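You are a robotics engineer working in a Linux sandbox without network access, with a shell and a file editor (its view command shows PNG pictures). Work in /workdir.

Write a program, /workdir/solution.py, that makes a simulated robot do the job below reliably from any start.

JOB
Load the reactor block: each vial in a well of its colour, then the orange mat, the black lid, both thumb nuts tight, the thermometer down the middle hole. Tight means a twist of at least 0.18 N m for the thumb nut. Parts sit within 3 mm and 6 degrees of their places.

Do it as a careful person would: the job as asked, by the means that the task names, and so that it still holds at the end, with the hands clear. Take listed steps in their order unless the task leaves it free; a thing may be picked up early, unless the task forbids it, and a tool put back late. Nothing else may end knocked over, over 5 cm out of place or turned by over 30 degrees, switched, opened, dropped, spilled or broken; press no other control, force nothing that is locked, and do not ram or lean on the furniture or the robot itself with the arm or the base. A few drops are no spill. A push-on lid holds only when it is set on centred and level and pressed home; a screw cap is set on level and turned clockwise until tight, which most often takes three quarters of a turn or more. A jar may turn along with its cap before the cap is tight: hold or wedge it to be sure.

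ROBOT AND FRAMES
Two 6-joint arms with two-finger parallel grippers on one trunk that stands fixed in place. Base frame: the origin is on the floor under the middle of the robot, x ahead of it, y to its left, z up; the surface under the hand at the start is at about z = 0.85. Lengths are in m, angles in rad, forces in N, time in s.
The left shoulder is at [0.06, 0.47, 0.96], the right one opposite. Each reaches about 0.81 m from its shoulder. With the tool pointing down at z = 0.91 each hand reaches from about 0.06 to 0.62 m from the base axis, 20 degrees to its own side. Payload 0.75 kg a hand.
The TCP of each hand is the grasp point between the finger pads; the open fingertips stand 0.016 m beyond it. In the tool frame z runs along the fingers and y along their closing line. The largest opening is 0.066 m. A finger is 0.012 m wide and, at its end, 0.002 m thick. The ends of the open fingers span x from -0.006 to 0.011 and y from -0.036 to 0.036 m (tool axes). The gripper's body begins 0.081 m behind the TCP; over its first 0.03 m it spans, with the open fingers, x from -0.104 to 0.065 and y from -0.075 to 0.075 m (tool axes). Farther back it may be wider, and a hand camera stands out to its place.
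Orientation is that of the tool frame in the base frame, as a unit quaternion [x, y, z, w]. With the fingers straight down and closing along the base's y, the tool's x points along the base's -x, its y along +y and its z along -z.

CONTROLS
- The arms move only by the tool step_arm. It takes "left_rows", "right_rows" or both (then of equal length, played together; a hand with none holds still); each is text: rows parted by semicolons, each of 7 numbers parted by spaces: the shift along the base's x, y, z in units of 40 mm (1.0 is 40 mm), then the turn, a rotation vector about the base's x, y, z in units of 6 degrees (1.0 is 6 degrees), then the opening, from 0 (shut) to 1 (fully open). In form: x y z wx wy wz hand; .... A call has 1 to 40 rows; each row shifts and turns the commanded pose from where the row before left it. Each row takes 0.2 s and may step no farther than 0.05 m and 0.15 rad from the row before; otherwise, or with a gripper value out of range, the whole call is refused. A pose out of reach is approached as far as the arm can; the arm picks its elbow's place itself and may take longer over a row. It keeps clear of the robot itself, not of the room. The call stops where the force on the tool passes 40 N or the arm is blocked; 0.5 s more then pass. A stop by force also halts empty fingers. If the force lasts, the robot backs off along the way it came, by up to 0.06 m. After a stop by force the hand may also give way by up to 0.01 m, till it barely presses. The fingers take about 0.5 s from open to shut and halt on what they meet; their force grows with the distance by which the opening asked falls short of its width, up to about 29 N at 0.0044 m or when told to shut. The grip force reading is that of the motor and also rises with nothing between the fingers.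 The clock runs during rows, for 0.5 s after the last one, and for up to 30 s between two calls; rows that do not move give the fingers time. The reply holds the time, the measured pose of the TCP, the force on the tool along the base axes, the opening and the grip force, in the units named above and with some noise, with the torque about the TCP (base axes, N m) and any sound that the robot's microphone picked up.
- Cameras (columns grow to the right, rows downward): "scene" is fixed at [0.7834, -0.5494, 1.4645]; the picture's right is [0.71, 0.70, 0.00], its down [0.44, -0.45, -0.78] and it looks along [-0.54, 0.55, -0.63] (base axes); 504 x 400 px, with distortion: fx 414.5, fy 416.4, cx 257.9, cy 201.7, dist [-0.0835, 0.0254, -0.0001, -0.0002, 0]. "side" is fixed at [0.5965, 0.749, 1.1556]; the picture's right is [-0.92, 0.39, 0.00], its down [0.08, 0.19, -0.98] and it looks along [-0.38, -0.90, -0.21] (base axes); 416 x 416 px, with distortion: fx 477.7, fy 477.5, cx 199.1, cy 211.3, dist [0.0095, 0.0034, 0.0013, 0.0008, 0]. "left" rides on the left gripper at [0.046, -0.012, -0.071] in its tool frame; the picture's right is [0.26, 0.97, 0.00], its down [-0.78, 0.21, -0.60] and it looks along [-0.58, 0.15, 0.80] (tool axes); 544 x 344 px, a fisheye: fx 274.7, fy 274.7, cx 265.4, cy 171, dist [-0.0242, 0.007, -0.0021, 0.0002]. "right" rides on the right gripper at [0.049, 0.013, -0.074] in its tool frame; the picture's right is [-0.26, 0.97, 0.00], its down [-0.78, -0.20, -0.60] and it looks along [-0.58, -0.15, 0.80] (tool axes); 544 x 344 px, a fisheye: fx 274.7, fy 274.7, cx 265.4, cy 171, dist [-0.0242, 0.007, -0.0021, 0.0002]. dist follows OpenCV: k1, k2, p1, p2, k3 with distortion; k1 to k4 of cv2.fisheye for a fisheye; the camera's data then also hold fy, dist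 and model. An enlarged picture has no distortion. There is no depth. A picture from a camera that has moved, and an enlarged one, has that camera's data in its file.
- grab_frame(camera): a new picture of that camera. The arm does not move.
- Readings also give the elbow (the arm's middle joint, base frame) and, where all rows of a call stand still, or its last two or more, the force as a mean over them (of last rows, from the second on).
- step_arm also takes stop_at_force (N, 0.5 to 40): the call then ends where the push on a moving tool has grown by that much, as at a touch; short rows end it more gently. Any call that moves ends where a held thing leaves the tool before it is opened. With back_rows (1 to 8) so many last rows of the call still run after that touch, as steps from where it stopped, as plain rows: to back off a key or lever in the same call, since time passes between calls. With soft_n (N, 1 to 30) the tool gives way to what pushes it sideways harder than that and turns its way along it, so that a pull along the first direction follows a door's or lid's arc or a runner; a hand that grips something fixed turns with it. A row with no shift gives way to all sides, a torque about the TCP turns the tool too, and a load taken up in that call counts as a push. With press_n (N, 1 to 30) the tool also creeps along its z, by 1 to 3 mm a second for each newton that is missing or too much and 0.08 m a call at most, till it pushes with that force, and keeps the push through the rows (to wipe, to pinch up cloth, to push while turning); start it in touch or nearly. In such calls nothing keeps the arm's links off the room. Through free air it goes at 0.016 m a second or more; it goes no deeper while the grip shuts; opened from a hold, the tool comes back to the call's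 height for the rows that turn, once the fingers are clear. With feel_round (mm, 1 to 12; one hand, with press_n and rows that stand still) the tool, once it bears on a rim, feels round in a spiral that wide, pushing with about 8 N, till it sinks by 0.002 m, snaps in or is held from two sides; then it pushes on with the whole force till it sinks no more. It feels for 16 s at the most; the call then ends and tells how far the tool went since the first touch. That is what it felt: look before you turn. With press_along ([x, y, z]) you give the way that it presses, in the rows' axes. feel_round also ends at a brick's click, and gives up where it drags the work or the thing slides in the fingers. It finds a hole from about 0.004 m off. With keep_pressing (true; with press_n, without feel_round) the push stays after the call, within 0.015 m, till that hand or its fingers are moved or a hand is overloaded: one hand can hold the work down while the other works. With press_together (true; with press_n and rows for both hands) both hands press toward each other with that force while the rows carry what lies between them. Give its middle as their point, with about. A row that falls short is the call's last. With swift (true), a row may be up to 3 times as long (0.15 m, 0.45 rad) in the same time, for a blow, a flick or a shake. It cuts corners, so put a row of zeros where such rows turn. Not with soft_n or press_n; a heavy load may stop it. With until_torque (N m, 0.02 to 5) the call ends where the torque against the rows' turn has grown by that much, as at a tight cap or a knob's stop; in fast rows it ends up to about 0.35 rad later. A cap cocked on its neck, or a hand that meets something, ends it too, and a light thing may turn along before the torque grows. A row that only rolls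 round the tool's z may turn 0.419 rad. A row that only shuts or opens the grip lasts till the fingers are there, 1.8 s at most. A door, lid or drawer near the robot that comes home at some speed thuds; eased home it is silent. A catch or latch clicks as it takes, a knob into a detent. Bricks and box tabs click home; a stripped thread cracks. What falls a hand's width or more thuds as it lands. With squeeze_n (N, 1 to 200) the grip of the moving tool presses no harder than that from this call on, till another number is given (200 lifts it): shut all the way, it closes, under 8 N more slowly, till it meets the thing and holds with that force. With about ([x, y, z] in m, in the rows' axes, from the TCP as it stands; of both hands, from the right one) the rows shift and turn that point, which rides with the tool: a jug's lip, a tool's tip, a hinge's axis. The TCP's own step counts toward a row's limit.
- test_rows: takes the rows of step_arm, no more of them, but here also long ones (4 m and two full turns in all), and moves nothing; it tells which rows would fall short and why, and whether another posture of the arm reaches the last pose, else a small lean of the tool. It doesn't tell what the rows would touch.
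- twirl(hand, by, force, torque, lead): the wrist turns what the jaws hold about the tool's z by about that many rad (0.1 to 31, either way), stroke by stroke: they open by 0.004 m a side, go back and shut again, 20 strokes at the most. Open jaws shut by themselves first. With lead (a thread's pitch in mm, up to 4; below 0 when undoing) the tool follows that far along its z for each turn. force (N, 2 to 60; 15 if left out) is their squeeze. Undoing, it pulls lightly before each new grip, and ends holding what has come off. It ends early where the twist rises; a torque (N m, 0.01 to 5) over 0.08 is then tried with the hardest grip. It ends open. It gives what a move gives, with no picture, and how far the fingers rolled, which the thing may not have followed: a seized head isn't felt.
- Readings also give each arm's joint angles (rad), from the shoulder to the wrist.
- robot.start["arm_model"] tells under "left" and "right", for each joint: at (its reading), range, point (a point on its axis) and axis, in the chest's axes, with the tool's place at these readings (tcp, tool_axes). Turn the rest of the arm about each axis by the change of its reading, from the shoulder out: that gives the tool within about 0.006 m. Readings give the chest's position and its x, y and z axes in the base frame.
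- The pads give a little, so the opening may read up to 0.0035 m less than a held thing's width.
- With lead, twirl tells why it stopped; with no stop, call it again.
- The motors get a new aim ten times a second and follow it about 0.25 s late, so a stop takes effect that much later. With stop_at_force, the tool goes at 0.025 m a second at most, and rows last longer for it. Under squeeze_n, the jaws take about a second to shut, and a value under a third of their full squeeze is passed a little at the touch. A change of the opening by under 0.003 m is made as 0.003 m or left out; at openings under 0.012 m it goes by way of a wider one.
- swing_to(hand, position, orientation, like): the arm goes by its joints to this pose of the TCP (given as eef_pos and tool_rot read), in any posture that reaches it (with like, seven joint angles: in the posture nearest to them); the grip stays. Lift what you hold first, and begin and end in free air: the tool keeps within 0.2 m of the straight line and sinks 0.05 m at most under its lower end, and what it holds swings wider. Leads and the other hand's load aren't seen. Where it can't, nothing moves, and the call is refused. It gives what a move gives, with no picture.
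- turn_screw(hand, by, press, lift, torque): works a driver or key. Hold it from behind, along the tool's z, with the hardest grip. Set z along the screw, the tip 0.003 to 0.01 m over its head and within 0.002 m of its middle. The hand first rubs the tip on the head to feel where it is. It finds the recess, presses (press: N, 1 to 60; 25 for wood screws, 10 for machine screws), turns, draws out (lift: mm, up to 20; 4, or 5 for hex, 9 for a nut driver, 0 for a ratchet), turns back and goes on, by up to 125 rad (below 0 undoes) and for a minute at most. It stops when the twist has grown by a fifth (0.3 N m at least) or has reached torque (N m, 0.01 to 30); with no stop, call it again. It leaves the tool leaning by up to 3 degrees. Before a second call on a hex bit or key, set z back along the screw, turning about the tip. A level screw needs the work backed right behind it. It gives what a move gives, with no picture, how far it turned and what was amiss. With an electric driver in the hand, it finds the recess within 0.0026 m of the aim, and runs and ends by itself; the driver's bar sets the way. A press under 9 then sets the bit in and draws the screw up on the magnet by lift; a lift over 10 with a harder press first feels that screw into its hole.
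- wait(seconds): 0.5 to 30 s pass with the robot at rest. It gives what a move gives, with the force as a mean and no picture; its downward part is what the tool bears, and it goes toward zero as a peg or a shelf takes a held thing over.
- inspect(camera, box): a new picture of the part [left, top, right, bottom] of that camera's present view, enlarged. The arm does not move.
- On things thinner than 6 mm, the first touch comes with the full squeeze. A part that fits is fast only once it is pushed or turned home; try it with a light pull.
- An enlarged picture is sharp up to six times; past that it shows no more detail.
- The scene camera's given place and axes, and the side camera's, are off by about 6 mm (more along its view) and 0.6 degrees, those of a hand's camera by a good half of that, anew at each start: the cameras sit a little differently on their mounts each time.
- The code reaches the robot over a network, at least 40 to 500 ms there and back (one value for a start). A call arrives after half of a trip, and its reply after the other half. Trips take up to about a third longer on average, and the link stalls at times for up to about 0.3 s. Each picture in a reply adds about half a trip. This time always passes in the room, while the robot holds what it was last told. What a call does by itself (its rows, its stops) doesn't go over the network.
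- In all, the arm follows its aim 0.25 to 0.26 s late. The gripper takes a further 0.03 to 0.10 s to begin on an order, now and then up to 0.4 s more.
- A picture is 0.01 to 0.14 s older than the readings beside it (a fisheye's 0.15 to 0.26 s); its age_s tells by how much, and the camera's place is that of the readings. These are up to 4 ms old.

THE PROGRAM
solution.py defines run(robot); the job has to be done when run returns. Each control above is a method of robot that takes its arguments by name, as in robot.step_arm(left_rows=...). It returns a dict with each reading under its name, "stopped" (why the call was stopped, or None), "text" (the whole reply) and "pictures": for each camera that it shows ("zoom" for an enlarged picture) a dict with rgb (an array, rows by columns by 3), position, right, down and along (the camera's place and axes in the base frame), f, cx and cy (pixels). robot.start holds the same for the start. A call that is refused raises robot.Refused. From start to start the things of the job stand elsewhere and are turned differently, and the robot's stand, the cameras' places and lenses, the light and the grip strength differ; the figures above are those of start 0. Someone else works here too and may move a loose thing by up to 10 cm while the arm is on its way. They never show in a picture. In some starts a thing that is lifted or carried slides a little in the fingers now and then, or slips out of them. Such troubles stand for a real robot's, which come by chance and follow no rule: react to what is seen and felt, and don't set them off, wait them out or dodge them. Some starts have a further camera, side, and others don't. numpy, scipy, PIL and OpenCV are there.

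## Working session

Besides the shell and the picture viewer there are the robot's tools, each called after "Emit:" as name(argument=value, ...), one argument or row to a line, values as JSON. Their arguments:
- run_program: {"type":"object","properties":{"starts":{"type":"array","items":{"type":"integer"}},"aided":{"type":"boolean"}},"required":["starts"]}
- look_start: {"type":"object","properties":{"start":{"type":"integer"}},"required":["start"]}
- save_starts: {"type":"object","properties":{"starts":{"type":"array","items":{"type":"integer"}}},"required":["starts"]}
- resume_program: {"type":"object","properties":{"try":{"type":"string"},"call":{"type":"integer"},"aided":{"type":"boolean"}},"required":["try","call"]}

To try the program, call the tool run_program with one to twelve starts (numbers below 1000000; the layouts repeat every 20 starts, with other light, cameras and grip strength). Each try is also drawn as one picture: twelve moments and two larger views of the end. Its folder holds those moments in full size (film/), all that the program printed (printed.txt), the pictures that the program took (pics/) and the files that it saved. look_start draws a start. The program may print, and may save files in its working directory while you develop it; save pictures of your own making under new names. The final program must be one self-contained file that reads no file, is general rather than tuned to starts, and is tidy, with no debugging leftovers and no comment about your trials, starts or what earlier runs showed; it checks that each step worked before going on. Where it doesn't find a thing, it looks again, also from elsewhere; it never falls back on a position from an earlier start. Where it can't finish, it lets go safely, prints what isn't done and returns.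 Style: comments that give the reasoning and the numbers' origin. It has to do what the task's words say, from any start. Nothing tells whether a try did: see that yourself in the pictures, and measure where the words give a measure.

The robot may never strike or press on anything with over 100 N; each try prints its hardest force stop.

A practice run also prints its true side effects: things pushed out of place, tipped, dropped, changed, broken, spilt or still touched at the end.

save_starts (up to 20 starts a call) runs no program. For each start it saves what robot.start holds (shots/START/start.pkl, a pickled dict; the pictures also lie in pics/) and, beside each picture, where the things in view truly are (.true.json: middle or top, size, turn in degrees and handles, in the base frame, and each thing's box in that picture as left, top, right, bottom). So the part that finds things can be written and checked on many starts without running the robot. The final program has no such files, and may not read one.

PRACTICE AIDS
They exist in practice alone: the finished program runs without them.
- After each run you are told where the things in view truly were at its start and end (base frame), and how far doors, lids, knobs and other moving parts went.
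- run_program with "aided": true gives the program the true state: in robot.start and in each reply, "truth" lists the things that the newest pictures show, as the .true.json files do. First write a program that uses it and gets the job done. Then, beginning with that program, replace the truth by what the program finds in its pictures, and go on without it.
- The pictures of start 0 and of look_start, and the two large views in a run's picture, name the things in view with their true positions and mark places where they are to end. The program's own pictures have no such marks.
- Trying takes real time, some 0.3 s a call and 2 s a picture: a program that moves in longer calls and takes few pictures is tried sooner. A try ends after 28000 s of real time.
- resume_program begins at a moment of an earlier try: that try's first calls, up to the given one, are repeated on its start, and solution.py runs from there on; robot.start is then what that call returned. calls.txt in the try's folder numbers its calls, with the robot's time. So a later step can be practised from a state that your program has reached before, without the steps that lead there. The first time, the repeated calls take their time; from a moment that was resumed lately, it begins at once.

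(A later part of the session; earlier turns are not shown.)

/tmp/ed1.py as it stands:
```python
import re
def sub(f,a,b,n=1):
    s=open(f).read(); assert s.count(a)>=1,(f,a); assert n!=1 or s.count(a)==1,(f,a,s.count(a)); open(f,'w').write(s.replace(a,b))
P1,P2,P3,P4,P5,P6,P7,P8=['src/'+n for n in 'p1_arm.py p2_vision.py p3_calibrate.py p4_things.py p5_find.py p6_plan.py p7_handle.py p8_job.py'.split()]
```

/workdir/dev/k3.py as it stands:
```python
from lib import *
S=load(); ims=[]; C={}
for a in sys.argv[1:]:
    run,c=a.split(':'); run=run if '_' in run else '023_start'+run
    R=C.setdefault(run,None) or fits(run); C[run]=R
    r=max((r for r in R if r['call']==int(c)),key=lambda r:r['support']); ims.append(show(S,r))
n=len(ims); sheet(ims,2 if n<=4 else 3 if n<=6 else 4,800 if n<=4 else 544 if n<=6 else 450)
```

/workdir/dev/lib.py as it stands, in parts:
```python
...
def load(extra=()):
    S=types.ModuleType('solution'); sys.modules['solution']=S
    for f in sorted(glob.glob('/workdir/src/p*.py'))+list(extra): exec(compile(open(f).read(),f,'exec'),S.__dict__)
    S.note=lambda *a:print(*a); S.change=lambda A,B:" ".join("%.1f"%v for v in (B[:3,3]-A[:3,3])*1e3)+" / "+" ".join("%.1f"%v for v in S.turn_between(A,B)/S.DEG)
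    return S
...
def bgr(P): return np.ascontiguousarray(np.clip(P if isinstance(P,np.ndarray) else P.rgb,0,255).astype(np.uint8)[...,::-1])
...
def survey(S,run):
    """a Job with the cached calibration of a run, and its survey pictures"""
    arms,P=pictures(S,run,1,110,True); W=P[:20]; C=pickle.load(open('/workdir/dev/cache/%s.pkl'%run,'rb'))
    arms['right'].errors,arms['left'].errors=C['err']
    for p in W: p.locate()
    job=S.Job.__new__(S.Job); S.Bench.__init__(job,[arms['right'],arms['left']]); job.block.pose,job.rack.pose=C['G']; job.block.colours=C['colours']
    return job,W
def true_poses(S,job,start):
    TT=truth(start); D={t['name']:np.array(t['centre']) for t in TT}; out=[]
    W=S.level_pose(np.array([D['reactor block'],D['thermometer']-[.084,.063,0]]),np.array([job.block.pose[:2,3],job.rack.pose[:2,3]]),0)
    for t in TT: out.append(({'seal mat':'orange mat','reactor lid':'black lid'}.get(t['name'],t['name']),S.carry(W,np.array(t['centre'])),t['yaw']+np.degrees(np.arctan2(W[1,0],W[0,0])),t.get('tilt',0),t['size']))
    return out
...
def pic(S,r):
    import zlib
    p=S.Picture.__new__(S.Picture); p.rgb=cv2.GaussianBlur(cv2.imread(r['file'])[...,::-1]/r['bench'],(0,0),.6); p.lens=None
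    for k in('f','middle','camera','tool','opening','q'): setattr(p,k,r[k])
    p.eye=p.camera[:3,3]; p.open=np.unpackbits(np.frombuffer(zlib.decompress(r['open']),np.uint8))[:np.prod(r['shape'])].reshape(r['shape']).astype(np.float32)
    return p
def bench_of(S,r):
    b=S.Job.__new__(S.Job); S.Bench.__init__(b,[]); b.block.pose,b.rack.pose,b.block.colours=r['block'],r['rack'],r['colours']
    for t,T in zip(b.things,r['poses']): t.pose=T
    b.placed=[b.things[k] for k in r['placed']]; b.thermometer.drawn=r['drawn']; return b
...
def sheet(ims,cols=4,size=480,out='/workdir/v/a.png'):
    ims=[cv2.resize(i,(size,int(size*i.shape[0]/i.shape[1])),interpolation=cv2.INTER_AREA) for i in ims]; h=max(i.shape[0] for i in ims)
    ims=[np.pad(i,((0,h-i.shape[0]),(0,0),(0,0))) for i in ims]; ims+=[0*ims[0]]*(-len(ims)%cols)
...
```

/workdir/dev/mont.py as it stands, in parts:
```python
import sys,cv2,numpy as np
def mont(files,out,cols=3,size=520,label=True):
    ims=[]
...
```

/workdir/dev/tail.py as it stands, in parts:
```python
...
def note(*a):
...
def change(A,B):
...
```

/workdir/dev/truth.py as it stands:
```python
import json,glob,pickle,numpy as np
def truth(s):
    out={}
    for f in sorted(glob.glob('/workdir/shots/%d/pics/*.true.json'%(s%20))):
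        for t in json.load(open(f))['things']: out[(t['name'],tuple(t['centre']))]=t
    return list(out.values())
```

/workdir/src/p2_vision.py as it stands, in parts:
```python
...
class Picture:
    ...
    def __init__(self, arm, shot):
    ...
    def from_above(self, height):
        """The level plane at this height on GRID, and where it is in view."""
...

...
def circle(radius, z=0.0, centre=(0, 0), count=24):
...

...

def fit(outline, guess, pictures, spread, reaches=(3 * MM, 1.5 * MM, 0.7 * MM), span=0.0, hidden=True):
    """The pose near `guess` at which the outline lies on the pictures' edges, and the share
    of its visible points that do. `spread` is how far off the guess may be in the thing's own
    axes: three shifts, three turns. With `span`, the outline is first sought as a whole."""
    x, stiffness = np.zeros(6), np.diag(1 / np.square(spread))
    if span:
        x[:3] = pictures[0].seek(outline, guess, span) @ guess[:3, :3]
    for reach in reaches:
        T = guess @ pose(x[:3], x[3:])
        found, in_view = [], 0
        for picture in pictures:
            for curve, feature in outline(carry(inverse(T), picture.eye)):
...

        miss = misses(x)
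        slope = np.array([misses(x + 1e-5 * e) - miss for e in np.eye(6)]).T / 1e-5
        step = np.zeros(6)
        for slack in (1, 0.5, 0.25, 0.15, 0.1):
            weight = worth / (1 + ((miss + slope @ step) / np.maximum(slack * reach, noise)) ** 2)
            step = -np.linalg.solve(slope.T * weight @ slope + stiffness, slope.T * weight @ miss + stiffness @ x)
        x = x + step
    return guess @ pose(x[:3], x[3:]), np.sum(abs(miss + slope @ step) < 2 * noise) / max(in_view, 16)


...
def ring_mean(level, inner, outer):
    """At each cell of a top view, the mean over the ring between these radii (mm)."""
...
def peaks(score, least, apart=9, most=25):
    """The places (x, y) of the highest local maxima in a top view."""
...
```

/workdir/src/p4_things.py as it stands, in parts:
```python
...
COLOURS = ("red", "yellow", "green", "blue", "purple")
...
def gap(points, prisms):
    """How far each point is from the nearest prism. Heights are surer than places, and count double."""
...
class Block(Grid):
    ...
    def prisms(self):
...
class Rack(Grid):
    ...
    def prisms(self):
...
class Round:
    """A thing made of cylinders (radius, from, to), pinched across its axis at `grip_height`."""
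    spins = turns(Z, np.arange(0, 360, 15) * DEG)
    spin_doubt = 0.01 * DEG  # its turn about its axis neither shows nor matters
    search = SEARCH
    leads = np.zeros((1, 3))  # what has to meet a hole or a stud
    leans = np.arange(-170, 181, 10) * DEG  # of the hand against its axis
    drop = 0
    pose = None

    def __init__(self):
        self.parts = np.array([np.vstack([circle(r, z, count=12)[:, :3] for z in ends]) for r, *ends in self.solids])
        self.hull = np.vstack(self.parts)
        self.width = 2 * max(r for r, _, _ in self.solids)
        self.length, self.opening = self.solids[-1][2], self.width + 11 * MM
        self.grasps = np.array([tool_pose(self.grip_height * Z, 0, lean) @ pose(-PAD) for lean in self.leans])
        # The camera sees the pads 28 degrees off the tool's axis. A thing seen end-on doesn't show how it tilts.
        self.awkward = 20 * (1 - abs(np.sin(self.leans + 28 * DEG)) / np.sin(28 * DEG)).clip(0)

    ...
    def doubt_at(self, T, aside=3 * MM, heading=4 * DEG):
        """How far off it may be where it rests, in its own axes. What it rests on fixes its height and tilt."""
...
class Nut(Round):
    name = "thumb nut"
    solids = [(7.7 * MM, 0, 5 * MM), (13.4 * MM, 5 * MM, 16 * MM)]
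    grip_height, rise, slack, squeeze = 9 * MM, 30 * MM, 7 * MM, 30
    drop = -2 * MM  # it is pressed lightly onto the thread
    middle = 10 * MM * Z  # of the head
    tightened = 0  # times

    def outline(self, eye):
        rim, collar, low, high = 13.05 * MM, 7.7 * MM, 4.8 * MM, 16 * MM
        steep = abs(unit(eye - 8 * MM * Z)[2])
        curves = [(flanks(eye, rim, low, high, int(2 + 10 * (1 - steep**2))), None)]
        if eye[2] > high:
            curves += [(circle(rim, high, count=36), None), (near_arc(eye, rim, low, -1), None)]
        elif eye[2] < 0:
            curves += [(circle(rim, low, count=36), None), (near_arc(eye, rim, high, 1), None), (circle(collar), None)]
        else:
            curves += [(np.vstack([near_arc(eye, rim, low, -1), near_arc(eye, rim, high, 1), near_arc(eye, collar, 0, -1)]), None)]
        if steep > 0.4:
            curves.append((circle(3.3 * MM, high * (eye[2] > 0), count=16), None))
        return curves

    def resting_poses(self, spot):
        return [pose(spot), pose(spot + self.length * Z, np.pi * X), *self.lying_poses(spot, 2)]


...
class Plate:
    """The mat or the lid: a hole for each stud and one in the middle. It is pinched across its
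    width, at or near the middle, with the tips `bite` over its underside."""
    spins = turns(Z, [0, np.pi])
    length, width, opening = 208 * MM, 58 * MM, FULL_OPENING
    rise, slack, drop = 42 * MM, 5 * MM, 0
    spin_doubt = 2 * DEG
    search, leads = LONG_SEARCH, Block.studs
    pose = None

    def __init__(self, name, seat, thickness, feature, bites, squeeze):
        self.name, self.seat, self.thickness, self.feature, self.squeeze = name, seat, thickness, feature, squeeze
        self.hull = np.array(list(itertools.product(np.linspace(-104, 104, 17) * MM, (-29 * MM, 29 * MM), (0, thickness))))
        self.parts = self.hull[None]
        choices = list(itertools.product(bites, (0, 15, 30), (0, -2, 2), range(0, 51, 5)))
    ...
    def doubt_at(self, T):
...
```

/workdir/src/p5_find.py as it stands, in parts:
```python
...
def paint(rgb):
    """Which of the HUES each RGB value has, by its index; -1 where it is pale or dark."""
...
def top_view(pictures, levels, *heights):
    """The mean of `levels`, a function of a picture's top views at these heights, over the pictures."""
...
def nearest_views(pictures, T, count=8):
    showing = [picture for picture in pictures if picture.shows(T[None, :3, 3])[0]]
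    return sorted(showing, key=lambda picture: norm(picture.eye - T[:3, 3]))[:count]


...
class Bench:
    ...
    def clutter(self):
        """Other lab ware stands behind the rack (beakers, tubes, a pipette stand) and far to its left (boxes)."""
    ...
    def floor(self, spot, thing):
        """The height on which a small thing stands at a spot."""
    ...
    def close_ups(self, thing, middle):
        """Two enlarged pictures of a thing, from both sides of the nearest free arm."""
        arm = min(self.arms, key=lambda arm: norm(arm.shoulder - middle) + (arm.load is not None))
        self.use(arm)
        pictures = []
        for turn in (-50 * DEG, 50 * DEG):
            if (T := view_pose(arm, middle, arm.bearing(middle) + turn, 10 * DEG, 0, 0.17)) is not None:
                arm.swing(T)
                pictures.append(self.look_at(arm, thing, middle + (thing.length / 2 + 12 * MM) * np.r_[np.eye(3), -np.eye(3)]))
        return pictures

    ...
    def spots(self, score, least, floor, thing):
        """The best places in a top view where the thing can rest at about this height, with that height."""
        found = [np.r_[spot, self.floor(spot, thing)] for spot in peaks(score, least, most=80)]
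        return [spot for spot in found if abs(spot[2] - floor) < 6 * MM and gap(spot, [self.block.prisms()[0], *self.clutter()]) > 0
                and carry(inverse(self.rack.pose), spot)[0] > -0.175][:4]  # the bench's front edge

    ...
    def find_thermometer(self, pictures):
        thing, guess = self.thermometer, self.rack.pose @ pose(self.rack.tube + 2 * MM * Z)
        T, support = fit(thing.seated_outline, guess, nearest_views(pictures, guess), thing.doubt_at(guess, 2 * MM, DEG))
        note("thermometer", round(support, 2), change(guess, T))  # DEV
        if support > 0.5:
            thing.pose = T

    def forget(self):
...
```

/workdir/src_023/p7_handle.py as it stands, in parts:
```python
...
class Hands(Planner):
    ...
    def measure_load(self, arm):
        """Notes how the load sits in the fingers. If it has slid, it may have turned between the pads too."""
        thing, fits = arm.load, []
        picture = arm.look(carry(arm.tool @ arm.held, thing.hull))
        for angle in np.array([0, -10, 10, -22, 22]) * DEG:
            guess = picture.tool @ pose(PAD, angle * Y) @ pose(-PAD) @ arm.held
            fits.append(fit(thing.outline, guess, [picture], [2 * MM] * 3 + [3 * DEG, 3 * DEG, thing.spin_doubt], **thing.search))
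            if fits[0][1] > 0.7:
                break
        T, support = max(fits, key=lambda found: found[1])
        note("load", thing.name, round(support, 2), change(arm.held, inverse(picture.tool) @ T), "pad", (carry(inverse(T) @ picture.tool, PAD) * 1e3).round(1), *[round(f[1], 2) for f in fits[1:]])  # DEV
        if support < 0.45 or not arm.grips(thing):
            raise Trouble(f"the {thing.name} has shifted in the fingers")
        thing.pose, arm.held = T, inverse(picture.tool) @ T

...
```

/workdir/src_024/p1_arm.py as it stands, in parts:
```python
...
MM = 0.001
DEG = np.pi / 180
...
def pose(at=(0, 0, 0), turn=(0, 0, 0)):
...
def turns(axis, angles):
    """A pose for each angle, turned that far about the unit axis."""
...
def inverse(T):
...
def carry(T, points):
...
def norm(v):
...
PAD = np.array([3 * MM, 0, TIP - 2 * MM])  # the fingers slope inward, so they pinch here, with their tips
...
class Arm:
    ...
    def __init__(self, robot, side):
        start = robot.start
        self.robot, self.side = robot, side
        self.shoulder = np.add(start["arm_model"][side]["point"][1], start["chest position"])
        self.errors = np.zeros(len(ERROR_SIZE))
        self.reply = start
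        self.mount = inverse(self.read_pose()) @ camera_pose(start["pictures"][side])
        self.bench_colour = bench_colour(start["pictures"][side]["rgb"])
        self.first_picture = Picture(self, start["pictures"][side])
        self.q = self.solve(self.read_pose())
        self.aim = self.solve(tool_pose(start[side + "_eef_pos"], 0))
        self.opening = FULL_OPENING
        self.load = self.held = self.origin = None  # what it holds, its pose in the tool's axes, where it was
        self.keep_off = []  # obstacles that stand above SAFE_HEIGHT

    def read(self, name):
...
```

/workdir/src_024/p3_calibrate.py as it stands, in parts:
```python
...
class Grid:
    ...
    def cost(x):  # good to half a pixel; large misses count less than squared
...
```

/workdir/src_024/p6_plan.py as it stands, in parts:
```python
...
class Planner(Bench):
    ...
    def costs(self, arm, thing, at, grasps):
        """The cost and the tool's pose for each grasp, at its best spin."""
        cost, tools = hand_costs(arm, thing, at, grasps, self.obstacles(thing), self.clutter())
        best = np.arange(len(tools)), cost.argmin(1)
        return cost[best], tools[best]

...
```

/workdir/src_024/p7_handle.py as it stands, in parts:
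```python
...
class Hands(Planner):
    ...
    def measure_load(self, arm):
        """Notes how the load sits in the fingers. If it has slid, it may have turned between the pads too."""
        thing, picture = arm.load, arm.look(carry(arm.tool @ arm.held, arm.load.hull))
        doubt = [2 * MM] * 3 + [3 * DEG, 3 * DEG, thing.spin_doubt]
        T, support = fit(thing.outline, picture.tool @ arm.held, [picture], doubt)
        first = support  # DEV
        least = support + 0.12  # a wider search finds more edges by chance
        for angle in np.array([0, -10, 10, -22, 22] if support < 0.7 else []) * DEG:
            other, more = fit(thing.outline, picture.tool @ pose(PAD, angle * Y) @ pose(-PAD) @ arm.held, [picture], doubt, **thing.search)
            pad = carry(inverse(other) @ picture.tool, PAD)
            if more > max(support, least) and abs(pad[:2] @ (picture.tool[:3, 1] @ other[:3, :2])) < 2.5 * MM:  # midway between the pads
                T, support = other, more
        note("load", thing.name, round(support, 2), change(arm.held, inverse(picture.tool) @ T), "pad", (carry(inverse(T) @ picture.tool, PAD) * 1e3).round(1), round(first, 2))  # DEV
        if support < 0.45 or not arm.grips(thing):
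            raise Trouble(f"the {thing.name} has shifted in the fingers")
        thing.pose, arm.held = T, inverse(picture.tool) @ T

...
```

```bash
cd /workdir; grep -A1 -E "^(024_start4(03|07|14|17|18)|010_start37)" /tmp/h4.txt | cut -c1-900
```

```text
010_start37 ['BAD yellow vial [-103. -209.    2.] tilt 1/0'] 3.1 20
    BLOCK -0.0 -0.1 0.1 / 0.0 0.0 0.1 | find block 0.99 -0.0 -0.1 0.1 / 0.0 -0.0 0.1 | plate orange mat 0.96 2.2 0.1 -0.1 / 0.0 0.4 0.4 | plate black lid 0.95 1.2 -2.1 -1.3 / 0.5 -0.4 -0.6 | thermometer 0.9 1.4 -0.0 1.4 / 0.0 -1.6 -0.0 | red [(0.83, 1), (0.83, 1)] | yellow [(0.92, 1), (0.58, 0), (0.39, 0), (0.38, 0)] | nozoom | close yellow 0.56 0 [ 0.6  -0.4   0.86] | glints [3477. 1621.] | green [(0.66, 1), (0.6, 1)] | blue [(0.89, 1), (0.84, 1), (0.77, 1)] | purple [(0.9, 1), (0.9, 1)] | thumb nut [(0.91, 1), (0.63, 1), (0.55, 0), (0.47, 0)] | ZOOM | close thumb nut 0.83 1 [0.35 0.14 0.88] | ZOOM | close thumb nut 0.74 -1 [0.48 0.09 0.86]
--
024_start403 ['MISSING thermometer'] 2.9 17
    BLOCK 0.1 0.0 -0.1 / 0.0 0.0 0.0 | find block 0.97 0.1 0.0 -0.1 / 0.1 0.0 0.0 | plate orange mat 0.93 1.9 0.3 -0.0 / 0.2 0.7 1.1 | plate black lid 0.89 1.7 -3.6 -0.3 / 0.3 0.5 0.9 | thermometer 0.28 1.9 1.4 1.4 / 1.4 -1.4 0.0 | red [(0.88, 1), (0.65, 1), (0.35, 0)] | yellow [(0.75, 1), (0.72, 1), (0.46, 0), (0.41, 1)] | green [(0.74, 1), (0.7, 1)] | blue [(0.86, 1), (0.8, 1), (0.77, 1)] | purple [(0.76, 1), (0.56, 1)] | thumb nut [(0.6, 1), (0.54, 1), (0.49, 0), (0.48, 0)] | nozoom | close thumb nut 0.6 1 [0.27 0.15 0.86] | nozoom | close thumb nut 0.53 1 [0.32 0.16 0.86]
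--
024_start407 ['BAD green vial [ 144. -109.    5.] tilt 4/0'] 3.0 21
    BLOCK 0.1 0.0 -0.1 / 0.0 0.0 -0.0 | find block 0.97 0.1 0.0 -0.1 / -0.0 0.0 -0.0 | plate orange mat 0.95 2.0 -0.9 -0.6 / -0.0 0.7 1.3 | plate black lid 0.98 -0.8 -3.4 -0.6 / 0.5 0.2 -0.9 | thermometer 0.85 1.8 -0.2 0.9 / 0.0 -1.4 -0.0 | red [(0.82, 1), (0.81, 1)] | yellow [(0.92, 1), (0.91, 1), (0.48, 0), (0.43, 0)] | green [(0.67, 1), (0.65, 1), (0.47, 1)] | nozoom | close green 0.45 1 [0.34 0.21 0.88] | blue [(0.72, 1), (0.67, 1)] | purple [(0.88, 1), (0.84, 1), (0.41, 0)] | thumb nut [(0.89, 1), (0.86, 1), (0.62, 0), (0.53, 0)] | nozoom | close thumb nut 0.89 1 [0.37 0.15 0.88] | nozoom | close thumb nut 0.86 1 [0.43 0.19 0.86]
--
024_start414 ['BAD yellow vial [ 35. 134.   3.] tilt 0/0'] 3.0 22
    BLOCK 0.1 0.0 -0.1 / 0.0 0.0 0.1 | find block 0.98 0.1 0.0 -0.1 / 0.1 0.0 0.1 | plate orange mat 0.94 0.5 -1.7 -0.3 / 0.2 0.6 1.7 | plate black lid 0.94 -0.6 -3.4 -0.5 / 0.6 1.3 -2.3 | thermometer 0.89 1.3 -0.5 1.1 / -0.1 -0.9 0.0 | red [(0.95, 1), (0.91, 1), (0.44, 0), (0.39, 0)] | yellow [(0.9, 1), (0.49, 0), (0.31, 1), (0.3, 1)] | nozoom | close yellow 0.38 0 [0.62 0.03 0.85] | nozoom | close yellow 0.34 0 [ 0.62 -0.05  0.85] | nozoom | close yellow 0.38 0 [ 0.63 -0.01  0.85] | green [(0.8, 1), (0.77, 1), (0.35, 0)] | blue [(0.89, 1), (0.86, 1), (0.38, 0)] | purple [(0.88, 1), (0.88, 1), (0.31, 0)] | thumb nut [(0.89, 1), (0.86, 1), (0.58, 0), (0.51, 0)] | nozoom | close thumb nut 0.89 1 [0.34 0.01 0.88] | nozoom | close thumb nut 0.86 1 [ 0.32 -0.06  0.86]
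--
024_start417 ['BAD yellow vial [-102. -209.    2.] tilt 1/0'] 3.1 22
    BLOCK -0.0 0.0 0.1 / 0.0 0.0 0.1 | find block 0.98 -0.0 0.0 0.1 / 0.0 -0.0 0.1 | plate orange mat 0.98 1.7 -0.2 0.1 / 0.2 0.3 0.5 | plate black lid 0.95 0.6 -2.7 -1.7 / 0.4 -0.3 -0.6 | thermometer 0.87 1.6 0.4 1.4 / 0.4 -1.6 -0.0 | red [(0.83, 1), (0.75, 1)] | yellow [(0.92, 1), (0.59, 0), (0.42, 0), (0.35, 0)] | nozoom | close yellow 0.59 0 [ 0.6  -0.39  0.86] | glints [3587. 2250.] | green [(0.62, 1), (0.56, 1)] | blue [(0.83, 1), (0.77, 1), (0.67, 1)] | purple [(0.84, 1), (0.75, 1)] | thumb nut [(0.91, 1), (0.6, 1), (0.52, 0), (0.49, 0)] | nozoom | close thumb nut 0.91 1 [0.35 0.14 0.88] | nozoom | close thumb nut 0.59 -1 [0.48 0.09 0.85]
024_start418 ['MISSING green vial', 'BAD purple vial [ -63. -131.    2.] tilt 0/0', 'MISSING green vial'] 3.5 21
    BLOCK 0.1 0.0 -0.1 / 0.0 0.0 -0.0 | find block 0.98 0.1 0.0 -0.1 / -0.0 -0.1 -0.0 | plate orange mat 0.97 2.1 0.6 -0.8 / 0.2 0.4 -0.7 | plate black lid 0.99 0.7 -5.5 -0.7 / 0.2 1.9 2.2 | thermometer 0.88 1.6 -0.4 1.3 / -0.1 -1.5 -0.0 | red [(0.88, 1), (0.83, 1), (0.35, 0)] | yellow [(0.91, 1), (0.84, 1), (0.42, 0), (0.36, 1)] | green [(0.42, 1), (0.37, 1)] | nozoom | close green 0.42 1 [0.38 0.22 0.88] | nozoom | close green 0.38 1 [0.43 0.22 0.88] | blue [(0.83, 1), (0.74, 1), (0.29, 0)] | purple [(0.54, 1), (0.46, 1)] | nozoom | close purple 0.54 1 [0.35 0.12 0.88] | nozoom | close purple 0.46 1 [0.42 0.25 0.88] | thumb nut [(0.87, 1), (0.84, 1), (0.54, -1), (0.47, 1)] | nozoom | close thumb nut 0.88 1 [0.36 0.01 0.86] | nozoom | close thumb nut 0.83 1 [0.56 0.01 0.86]
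```

```bash
cd /workdir; cat > dev/g4.py <<'E'
from lib import *
S=load(); MM=.001; ims=[]
for run in sys.argv[2:]:
    job,W=survey(S,run); start=int(run.split('start')[1]); k=S.COLOURS.index(sys.argv[1])
    T=[t[1] for t in true_poses(S,job,start) if sys.argv[1] in t[0]]; floor=S.BENCH+2*MM
    up=S.top_view(W,lambda lo,hi:(S.paint(lo)==k)&(S.paint(hi)==k),floor+11*MM,floor+24*MM); sc=S.ring_mean(up,0,7)-S.ring_mean(up,14,20)
    print(run,np.round(T,3).tolist(),'rack',job.rack.pose[:2,3])
    for s in S.peaks(sc,.1,most=14):
        p=np.r_[s,job.floor(s,job.vials[0])]; print('  ',s.round(3),sc[tuple(np.rint((s-S.AREA_LOW)/MM).astype(int))].round(2),p[2],S.gap(p,[job.block.prisms()[0],*job.clutter()]).round(3),S.carry(S.inverse(job.rack.pose),p)[0].round(3))
    im=bgr(np.mean([p.from_above(floor+18*MM)[0] for p in W],0)*1.5); im[...,0]=np.clip(im[...,0]+up*300,0,255)
    for c in T: cv2.circle(im,tuple(int(v) for v in ((c[:2]-S.AREA_LOW)/MM)[::-1]),12,(0,0,255),1)
    ims.append(im)
sheet(ims,2,920)
E
timeout 200 python3 dev/g4.py yellow 024_start414 024_start417; python3 -c "
import cv2
for s in (18,16,1018): print(s,[(cv2.imread('shots/%d/pics/000_%s.png'%(s,h)).min(-1)>250).mean().round(2) for h in ('left','right')])"
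```

```text
024_start414 [[0.324, 0.159, 0.872], [0.289, 0.025, 0.872]] rack [ 0.44 -0.01]
   [0.4  0.39] 0.65 0.85 -0.033 -0.037
   [0.32 0.16] 0.63 0.85 0.194 -0.11
   [0.41 0.39] 0.57 0.85 -0.034 -0.017
   [0.39 0.42] 0.5 0.85 -0.061 -0.041
   [ 0.61 -0.02] 0.5 0.85 0.005 0.175
   [0.39 0.43] 0.49 0.85 -0.074 -0.04
   [0.65 0.02] 0.47 0.85 -0.029 0.209
   [ 0.61 -0.05] 0.47 0.85 0.005 0.175
   [0.61 0.02] 0.46 0.85 0.005 0.175
   [ 0.65 -0.02] 0.44 0.85 -0.03 0.21
   [0.29 0.03] 0.42 0.85 0.174 -0.147
   [0.61 0.06] 0.39 0.85 0.0 0.18
   [ 0.61 -0.14] 0.37 0.85 0.004 0.176
   [ 0.67 -0.15] 0.36 0.85 -0.053 0.233
024_start417 [[0.398, 0.375, 0.872], [0.296, 0.165, 0.872]] rack [0.43 0.18]
   [0.29 0.17] 0.78 0.85 0.134 -0.137
   [0.63 0.26] 0.54 0.85 -0.018 0.198
   [ 0.6  -0.35] 0.53 0.85 0.006 0.174
   [0.61 0.23] 0.49 0.85 0.002 0.178
   [ 0.66 -0.35] 0.48 0.85 -0.048 0.228
   [0.61 0.15] 0.46 0.85 0.002 0.178
   [0.61 0.18] 0.45 0.85 0.002 0.178
   [0.4  0.38] 0.39 0.85 0.172 -0.034
   [0.65 0.17] 0.36 0.85 -0.034 0.214
   [0.61 0.05] 0.33 0.85 0.0 0.18
   [0.66 0.22] 0.33 0.85 -0.047 0.227
   [0.62 0.04] 0.31 0.85 -0.014 0.194
   [0.64 0.21] 0.31 0.85 -0.032 0.212
   [0.66 0.04] 0.31 0.85 -0.051 0.231
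18 [np.float64(0.22), np.float64(0.09)]
16 [np.float64(0.04), np.float64(0.01)]
1018 [np.float64(0.04), np.float64(0.05)]
```

```bash
cd /workdir; grep -h TROUBLE runs/023_start*/notes.txt runs/024_start*/notes.txt | cut -d' ' -f4- | sed 's/row [0-9]*/row N/; s/; the comm.*//' | sed -E 's/(red|yellow|green|blue|purple) //' | sort | uniq -c | sort -rn; grep -E "TROUBLE" runs/024_start4{04,06,07,08,10,11,14,15,17}/notes.txt | cut -c6-150; grep -il "dropped" runs/*/*.txt 2>/dev/null | head
```

```text
     33 the block isn't where it was
     21 the vial is nowhere to be seen
     10 the thermometer can't be set there with this grip
      5 the thumb nut isn't on its stud
      5 the right arm stopped: stopped in row N (right hand): the held thing left the tool
      4 the vial doesn't go in
      3 the vial isn't where it was
      3 the vial has shifted in the fingers
      2 the thumb nut isn't where it was
      2 the thermometer doesn't sit in its place
      2 the fingers met something beside the thumb nut
      1 the thumb nut doesn't go in
      1 the fingers met something beside the vial
      1 a place is out of reach
024_start404/notes.txt:859 1481 TROUBLE a place is out of reach
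024_start404/notes.txt:1213 2080 TROUBLE the thermometer doesn't sit in its place
024_start407/notes.txt:1094 1946 TROUBLE the right arm stopped: stopped in row 2 (right hand): the held thing left the tool; the commanded pose i
```

```bash
cd /workdir; awk '$1>=838 && $1<=865' runs/024_start404/notes.txt | cut -c1-140; echo; awk '$1>=1075 && $1<=1095' runs/024_start407/notes.txt | cut -c1-170; grep -E "vial has shifted|vial isn't where|nut isn't where|met something|nut doesn't go" runs/023_start*/notes.txt | cut -c6-100
```

```text
838 1443 check thumb nut 0.83 0.7 -1.8 0.5 / 0.2 0.3 0.0
838 1443 route thumb nut right to goal cost 4.6 0.2 0.5 lean [10, 10]
845 1463 check thumb nut 0.73 0.4 0.0 1.4 / 0.1 -0.8 -0.0
846 1465   aim 0 [[-0.5, 0.5], [-0.3, 0.4]] 17.3 q3 1.22
848 1469 grip thumb nut 0.0244 25.8 0.8 -0.7 0.9 / -0.0 0.1 -0.0
851 1471 load thumb nut 0.69 -0.3 -0.3 0.1 / -1.0 1.5 0.2 pad [-0.4  0.   9.9] 0.69
856 1479 load thumb nut 0.8 -3.1 0.1 1.8 / 3.5 -28.5 0.1 pad [-2.6  0.8 11.2] 0.65
859 1481 mark 0.81 0.0 -0.1 0.2 / 0.0 0.0 -0.0 view [25. 14. 27.]
859 1481 TROUBLE a place is out of reach
864 1493   aim 0 [[-0.8, -1.6]] 6.8 q3 2.05

1076 1919 stroke right 22 0.0
1084 1931 gauge 0.73 -1.9 -0.7 -0.4 / 0.1 0.1 -0.0 918.4 []
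1085 1933   aim 0 [[-0.6, -0.8], [-0.4, -0.7]] 12.6 q3 0.72
1087 1937   nudge 3.4 5.2
1088 1938   nudge 5.2 -5.8
1090 1941 grip thumb nut 0.0251 33.4 1.3 1.2 -1.4 / -0.1 -0.1 0.2
1091 1942 wring stopped in row 3 (right hand): the torque grew by the amount asked; the commanded pose is now the measured one 0.2 0.9 -0.1 / 0.3 -0.1 -1.8 [-0.27  0.26 -
1092 1943   push 0.27 0.1 1.0 -0.1 / 0.3 -0.1 -1.8
1093 1944   push 0.37 0.5 0.8 -0.0 / 0.3 -0.2 -4.1
1094 1946 TROUBLE the right arm stopped: stopped in row 2 (right hand): the held thing left the tool; the commanded pose is now the measured one
023_start302/notes.txt:130 239 TROUBLE the fingers met something beside the yellow vial
023_start307/notes.txt:124 237 TROUBLE the purple vial isn't where it was
023_start307/notes.txt:223 419 TROUBLE the purple vial isn't where it was
023_start307/notes.txt:320 598 TROUBLE the purple vial isn't where it was
023_start307/notes.txt:431 810 TROUBLE the purple vial has shifted in the fingers
023_start312/notes.txt:812 1424 TROUBLE the thumb nut doesn't go in
023_start316/notes.txt:663 1100 TROUBLE the thumb nut isn't where it was
023_start316/notes.txt:769 1262 TROUBLE the fingers met something beside the thumb nut
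023_start317/notes.txt:1740 2795 TROUBLE the red vial has shifted in the fingers
023_start318/notes.txt:1100 2107 TROUBLE the fingers met something beside the thumb nut
023_start319/notes.txt:784 1414 TROUBLE the thumb nut isn't where it was
```

```bash
cd /workdir; awk '$1>=864 && $1<=1000' runs/024_start404/notes.txt | grep -v -E " aim|nudge|slide|fits|turned" | cut -c1-140 | head -16; timeout 100 python3 dev/k3.py 024_start404:851 024_start404:856
```

```text
867 1497 set down 5.5 1.7 2.8 3.6 / 0.3 -0.7 -0.1
940 1599 find block 0.89 -0.1 0.1 -0.9 / 0.1 0.2 -0.0
940 1599 thermometer 0.88 0.9 0.3 0.8 / 0.3 -0.9 -0.0
947 1624 close thumb nut 0.96 1 [ 0.392 -0.243  0.86 ]
947 1624 stroke right 22 0.0
951 1631 gauge 0.84 0.6 -0.9 1.1 / 0.1 0.3 0.0 919.9 []
958 1646 close thumb nut 0.98 1 [ 0.393 -0.243  0.86 ]
958 1646 route thumb nut right to goal cost 4.7 0.2 0.5 lean [10, 10]
962 1653 check thumb nut 0.68 0.5 -0.1 -0.8 / 0.1 0.4 -0.0
967 1662 grip thumb nut 0.0244 25.8 0.4 -0.2 0.2 / 0.4 0.3 -0.2
970 1665 load thumb nut 0.69 0.0 -0.0 -1.0 / -0.1 0.9 0.0 pad [ 0.4 -0.   8.2] 0.69
975 1673 load thumb nut 0.7 -0.1 0.1 0.1 / -0.3 -0.2 0.1 pad [ 0.3 -0.1  8.3] 0.7
977 1674 mark 0.86 0.4 -0.0 0.2 / -0.0 0.0 -0.0 view [22. 13. 28.]
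980 1679 rim 0 -1.0 -0.4 -0.2 -1.0 / -0.8 0.7 -0.1
990 1692 confirm thumb nut 0 0.67 -0.7 -0.0 0.4 / 0.9 -0.4 -0.0
990 1692 CHECKPOINT p14
```

View /workdir/v/a.png

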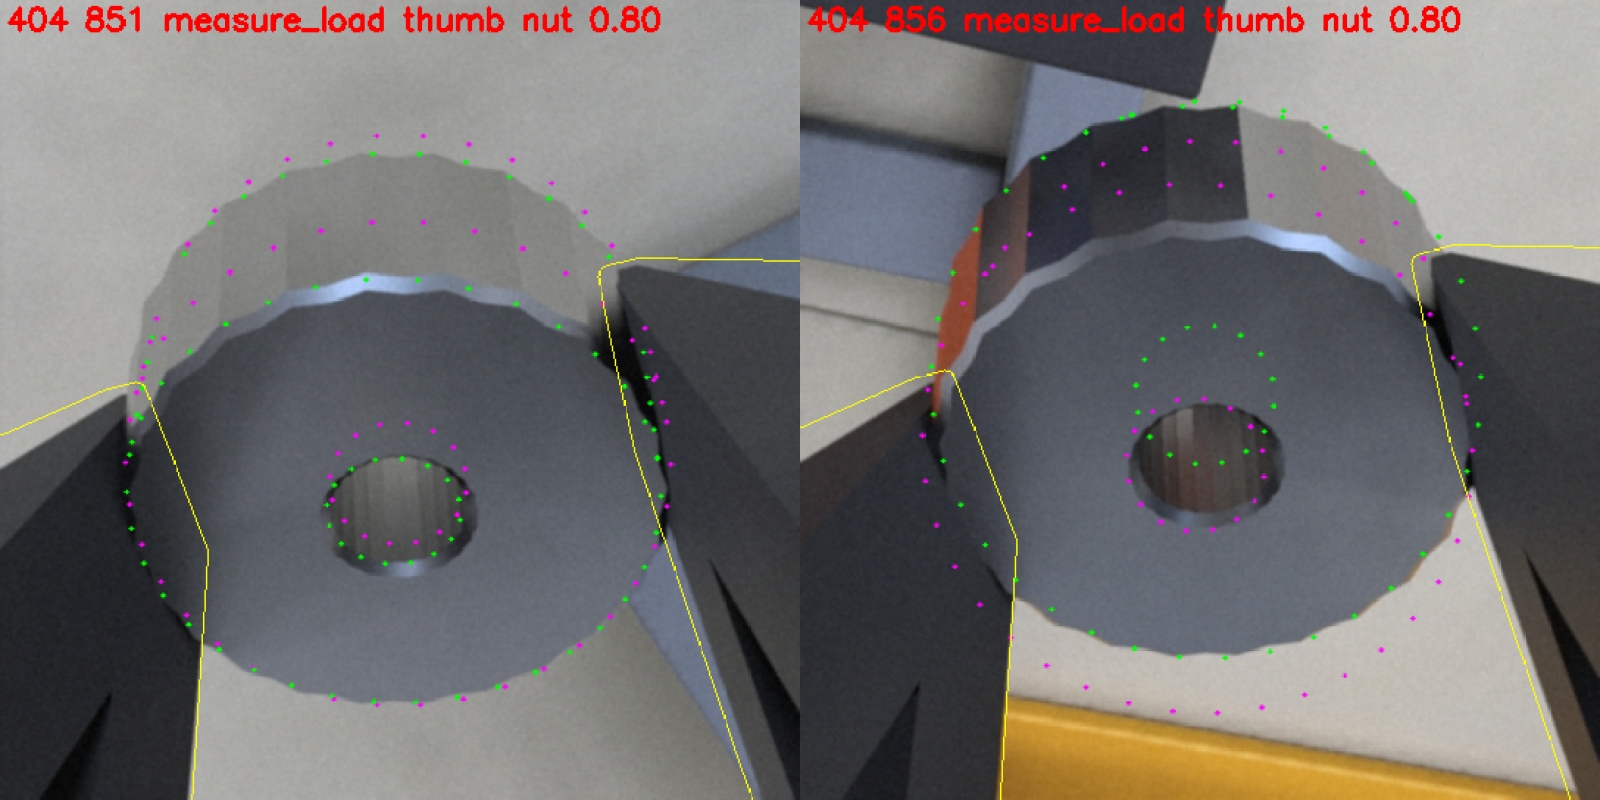

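```bash
cd /workdir; cat > /tmp/e32.py <<'E'
exec(open('/tmp/ed1.py').read())
sub(P2,"span=0.0, hidden=True):","span=0.0, hidden=True, rough=0.0):")
sub(P2,'''of its visible points that do. `spread` is how far off the guess may be in the thing's own
    axes: three shifts, three turns. With `span`, the outline is first sought as a whole."""''','''of its visible points that do, give or take `rough`. `spread` is how far off the guess may be in
    the thing's own axes: three shifts, three turns. With `span`, the outline is first sought as a whole."""''')
sub(P2,"< 2 * noise) / max(in_view, 16)","< 2 * noise + rough) / max(in_view, 16)")
sub(P4,"    drop = 0\n    pose = None\n\n    def __init__(self):","    drop = rough = 0\n    pose = None\n\n    def __init__(self):")
sub(P4,"    middle = 10 * MM * Z  # of the head\n","    middle = 10 * MM * Z  # of the head\n    rough = 0.25 * MM  # the knurls stray that far from a circle\n")
sub(P4,"    rise, slack, drop = 42 * MM, 5 * MM, 0\n","    rise, slack, drop, rough = 42 * MM, 5 * MM, 0, 0\n")
sub(P7,"picture.tool @ arm.held, [picture], doubt)","picture.tool @ arm.held, [picture], doubt, rough=thing.rough)")
sub(P7,'''            other, more = fit(thing.outline, picture.tool @ pose(PAD, angle * Y) @ pose(-PAD) @ arm.held, [picture], doubt, **thing.search)
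''','''            guess = picture.tool @ pose(PAD, angle * Y) @ pose(-PAD) @ arm.held
            other, more = fit(thing.outline, guess, [picture], doubt, rough=thing.rough, **thing.search)
''')
# dazzled camera
sub(P1,'''        self.first_picture = Picture''','''        self.dazzled = np.mean(start["pictures"][side]["rgb"].min(-1) > 250) > 0.3  # its camera overexposes the bench
        self.first_picture = Picture''')
sub(P5,"    return sorted(showing, key=lambda picture: norm(picture.eye - T[:3, 3]))[:count]","    return sorted(showing, key=lambda picture: (picture.arm.dazzled, norm(picture.eye - T[:3, 3])))[:count]")
sub(P5,"norm(arm.shoulder - middle) + (arm.load is not None))","norm(arm.shoulder - middle) + 0.27 * arm.dazzled + (arm.load is not None))")
sub(P5,'''both sides of the nearest free arm."""''','''both sides of the nearest free arm that sees well."""''')
sub(P6,"        return cost[best], tools[best]","        return cost[best] + 3 * arm.dazzled, tools[best]")
sub(P5,"> -0.175][:4]  #","> -0.175][:8]  #")
sub(P5,'''        T, support = fit(thing.seated_outline, guess, nearest_views(pictures, guess), thing.doubt_at(guess, 2 * MM, DEG))
        note("thermometer", round(support, 2), change(guess, T))  # DEV
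        if support > 0.5:
            thing.pose = T
''','''        for views in lambda: nearest_views(pictures, guess), lambda: self.close_ups(thing, carry(guess, thing.stem * Z)):
            T, support = fit(thing.seated_outline, guess, views(), thing.doubt_at(guess, 2 * MM, DEG))
            note("thermometer", round(support, 2), change(guess, T))  # DEV
            if support > 0.5:
                thing.pose = T
                return
''')
E
python3 /tmp/e32.py; cat > dev/t4.py <<'E'
from lib import *
S=load(); LOG=[]; S.note=lambda *a:LOG.append(a); S.Nut.rough=float(sys.argv[1])*1e-3; rng=np.random.default_rng(0); out=[]
for f in sorted(glob.glob('/workdir/dev/cache2/024*')):
    R=[r for r in pickle.load(open(f,'rb')) if r['name']=='thumb nut' and r['who']=='measure_load']; done=set()
    for r in R:
        if r['file'] in done: continue
        done.add(r['file']); b=bench_of(S,r); p=pic(S,r); t=b.things[r['thing']]; row=[]
        for ang in (0,-8,8,-18,18):
            held=S.pose(S.PAD+rng.normal(size=3)*[1,0,1]*.001*(ang!=0),ang*S.DEG*S.Y)@S.pose(-S.PAD)@S.inverse(p.tool)@r['guess']
            arm=types.SimpleNamespace(look=lambda pts:p,load=t,held=held,tool=p.tool,grips=lambda t:True)
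            try: b.measure_load(arm)
            except S.Trouble as e: row.append(99); continue
            if ang==0: T0=t.pose; row+=[LOG[-1][2],LOG[-1][-1],np.degrees(np.arccos(min(1,T0[:3,2]@r['guess'][:3,2])))]
            else: row.append(np.degrees(np.arccos(min(1,T0[:3,2]@t.pose[:3,2]))))
        if len(row)==7: out.append(row)
        else: print(f,r['call'],row)
A=np.array(out); print(sys.argv[1],len(A),'support',np.percentile(A[:,0],[0,10,50]),'wide',(A[:,0]>A[:,1]+.01).sum(),'tilt',np.sort(A[:,2])[-4:],'wrong>4deg',(A[:,3:]>4).sum(0),'gave up',(A[:,3:]==99).sum(0))
E
echo 0 0.25 | OMP_NUM_THREADS=1 timeout 500 xargs -P2 -n1 python3 dev/t4.py
```

```text
0.25 58 support [0.82 0.85 0.92] wide 0 tilt [3.21 3.27 3.38 3.8 ] wrong>4deg [ 6  5 34 16] gave up [0 0 0 0]
0 58 support [0.58 0.67 0.73] wide 4 tilt [ 3.6   3.8   5.21 28.71] wrong>4deg [ 3  6 14  7] gave up [0 0 0 0]
```

```bash
cd /workdir; cat > /tmp/e33.py <<'E'
exec(open('/tmp/ed1.py').read())
sub(P7,"        least = support + 0.12  # a wider","        least = support + 0.35 * (1 - support)  # a wider")
sub(P7,"if support < 0.7 else []","if support < 0.85 else []")
E
python3 /tmp/e33.py; cat > dev/t5.py <<'E'
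from lib import *
S=load(); LOG=[]; S.note=lambda *a:LOG.append(a); n=0
for f in sorted(glob.glob('/workdir/dev/cache2/%s*'%sys.argv[1])):
    R=[r for r in pickle.load(open(f,'rb')) if 'vial' not in r['name'] and r['who']=='measure_load']; done=set()
    for r in R:
        if r['file'] in done: continue
        done.add(r['file']); b=bench_of(S,r); p=pic(S,r); t=b.things[r['thing']]; n+=1
        arm=types.SimpleNamespace(look=lambda pts:p,load=t,held=S.inverse(p.tool)@r['guess'],tool=p.tool,grips=lambda t:True)
        try: b.measure_load(arm)
        except S.Trouble as e: print(e)
        if LOG[-1][2]>LOG[-1][-1]+.01: print(f[-16:-4],r['call'],*LOG[-1][1:])
print(n)
E
(OMP_NUM_THREADS=1 timeout 500 python3 dev/t4.py 0.25 & OMP_NUM_THREADS=1 timeout 500 python3 dev/t5.py 02; wait)
```

```text
0.25 58 support [0.85 0.87 0.93] wide 4 tilt [3.12 3.21 3.38 3.8 ] wrong>4deg [ 3  5 17 11] gave up [0 0 0 0]
023_start301 721 black lid 0.78 0.3 0.1 -0.2 / -0.8 -8.2 -0.1 pad [-0.   0.1  4.9] 0.56
023_start301 887 thumb nut 0.93 0.7 -0.9 -0.1 / -0.2 2.2 0.0 pad [0.4 0.4 8.8] 0.82
023_start301 892 thumb nut 0.96 -4.4 -0.5 -1.1 / 1.7 -17.8 0.6 pad [ 0.1 -1.4  9.4] 0.82
023_start302 719 black lid 0.87 -8.1 1.0 3.3 / -6.0 -0.0 -0.0 pad [-15.    0.    7.6] 0.63
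023_start302 1127 thermometer 0.82 -0.1 0.3 0.2 / -0.2 0.0 -0.2 pad [-0.   0.4 61.8] 0.69
023_start304 644 thumb nut 0.98 -1.3 -0.4 -0.5 / 1.3 -5.6 1.0 pad [ 0.8  0.4 11.5] 0.81
023_start304 1143 thermometer 0.89 0.1 -0.4 -0.5 / 0.2 0.0 0.2 pad [ 0.2  0.8 60.5] 0.83
023_start305 809 thumb nut 0.92 -1.9 -0.7 -0.4 / 0.9 -8.3 1.9 pad [-3.   3.1 10. ] 0.74
023_start307 1191 black lid 0.69 0.4 -0.5 0.9 / -0.7 -9.0 -0.2 pad [0.8 0.1 5.6] 0.52
023_start309 838 thumb nut 0.89 -1.1 0.2 0.1 / -0.4 -0.2 0.5 pad [-1.2  0.7  9.6] 0.82
023_start309 844 thumb nut 0.89 -1.0 -1.8 0.1 / 0.7 -6.7 -1.1 pad [-2.6  1.1  9.1] 0.81
023_start309 870 thumb nut 0.96 -0.8 -0.6 4.4 / 0.4 4.6 0.4 pad [-1.7  0.7 13.5] 0.76
023_start309 1105 thermometer 0.93 -0.8 -0.4 0.5 / 0.1 -0.3 0.1 pad [-0.1  0.  61.4] 0.77
023_start312 721 thumb nut 0.94 3.4 -2.9 0.2 / 5.4 12.2 1.9 pad [-0.5 -1.1  8.7] 0.71
023_start312 727 thumb nut 0.94 3.1 -1.2 0.5 / 5.6 12.7 1.4 pad [-0.5 -1.3  8.6] 0.75
023_start312 1441 thermometer 0.88 -1.2 0.5 -1.5 / -0.2 -1.7 -0.3 pad [ 0.3  0.6 65.9] 0.75
023_start313 640 orange mat 0.84 -1.2 0.1 0.2 / -0.6 9.6 -0.0 pad [-0.1 -0.2  0.1] 0.7
023_start313 719 thumb nut 0.93 -4.1 0.2 2.4 / -0.6 -10.1 -0.2 pad [-0.7 -2.5 13.1] 0.84
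023_start313 839 thumb nut 0.94 4.7 0.5 7.7 / 0.0 -9.8 -0.1 pad [-1.5 -0.7  9. ] 0.66
023_start316 1016 thumb nut 0.92 0.4 0.1 -0.5 / -1.0 1.3 -0.1 pad [0.2 0.8 5.6] 0.75
023_start316 1394 thermometer 0.87 3.6 -0.7 5.0 / 0.3 4.9 0.4 pad [-0.8 -1.  65.7] 0.32
023_start316 1441 thermometer 0.91 0.2 0.0 0.2 / -0.0 0.4 -0.0 pad [-0.7 -0.8 65.7] 0.77
023_start317 2195 black lid 0.89 -0.0 -0.1 -0.5 / -0.0 -6.8 -0.5 pad [0.6 0.1 4.5] 0.75
023_start317 2538 thumb nut 0.96 0.7 0.1 -0.5 / 0.6 1.1 0.1 pad [-0.2 -0.   8.2] 0.76
023_start318 802 thumb nut 0.96 0.5 1.1 -1.2 / -0.2 2.5 -0.1 pad [-1.2 -0.6  7.5] 0.81
023_start318 807 thumb nut 0.96 0.2 0.1 0.2 / -0.9 1.9 -0.1 pad [-1.2 -0.5  7.4] 0.76
023_start319 1032 thumb nut 0.98 1.0 -0.1 -0.7 / -0.7 1.5 -0.1 pad [-1.3 -1.2  7.6] 0.81
024_start404 856 thumb nut 0.98 0.4 -0.2 3.0 / 1.8 -2.4 -0.3 pad [-0.7  0.1 12.9] 0.82
024_start407 613 orange mat 0.85 0.0 -0.1 -0.2 / -0.1 0.2 -0.0 pad [-15.    0.1   4.6] 0.72
024_start410 755 thumb nut 0.95 0.5 0.1 -0.3 / -1.2 0.4 0.0 pad [-2.  -0.6  7.9] 0.84
024_start417 704 thumb nut 0.89 0.4 -0.0 -0.3 / -0.2 1.1 0.0 pad [ 0.8  0.3 10.2] 0.82
024_start417 857 thumb nut 0.95 -0.2 0.1 -0.3 / 0.6 -0.5 0.0 pad [0.2 0.1 9.2] 0.83
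328
```

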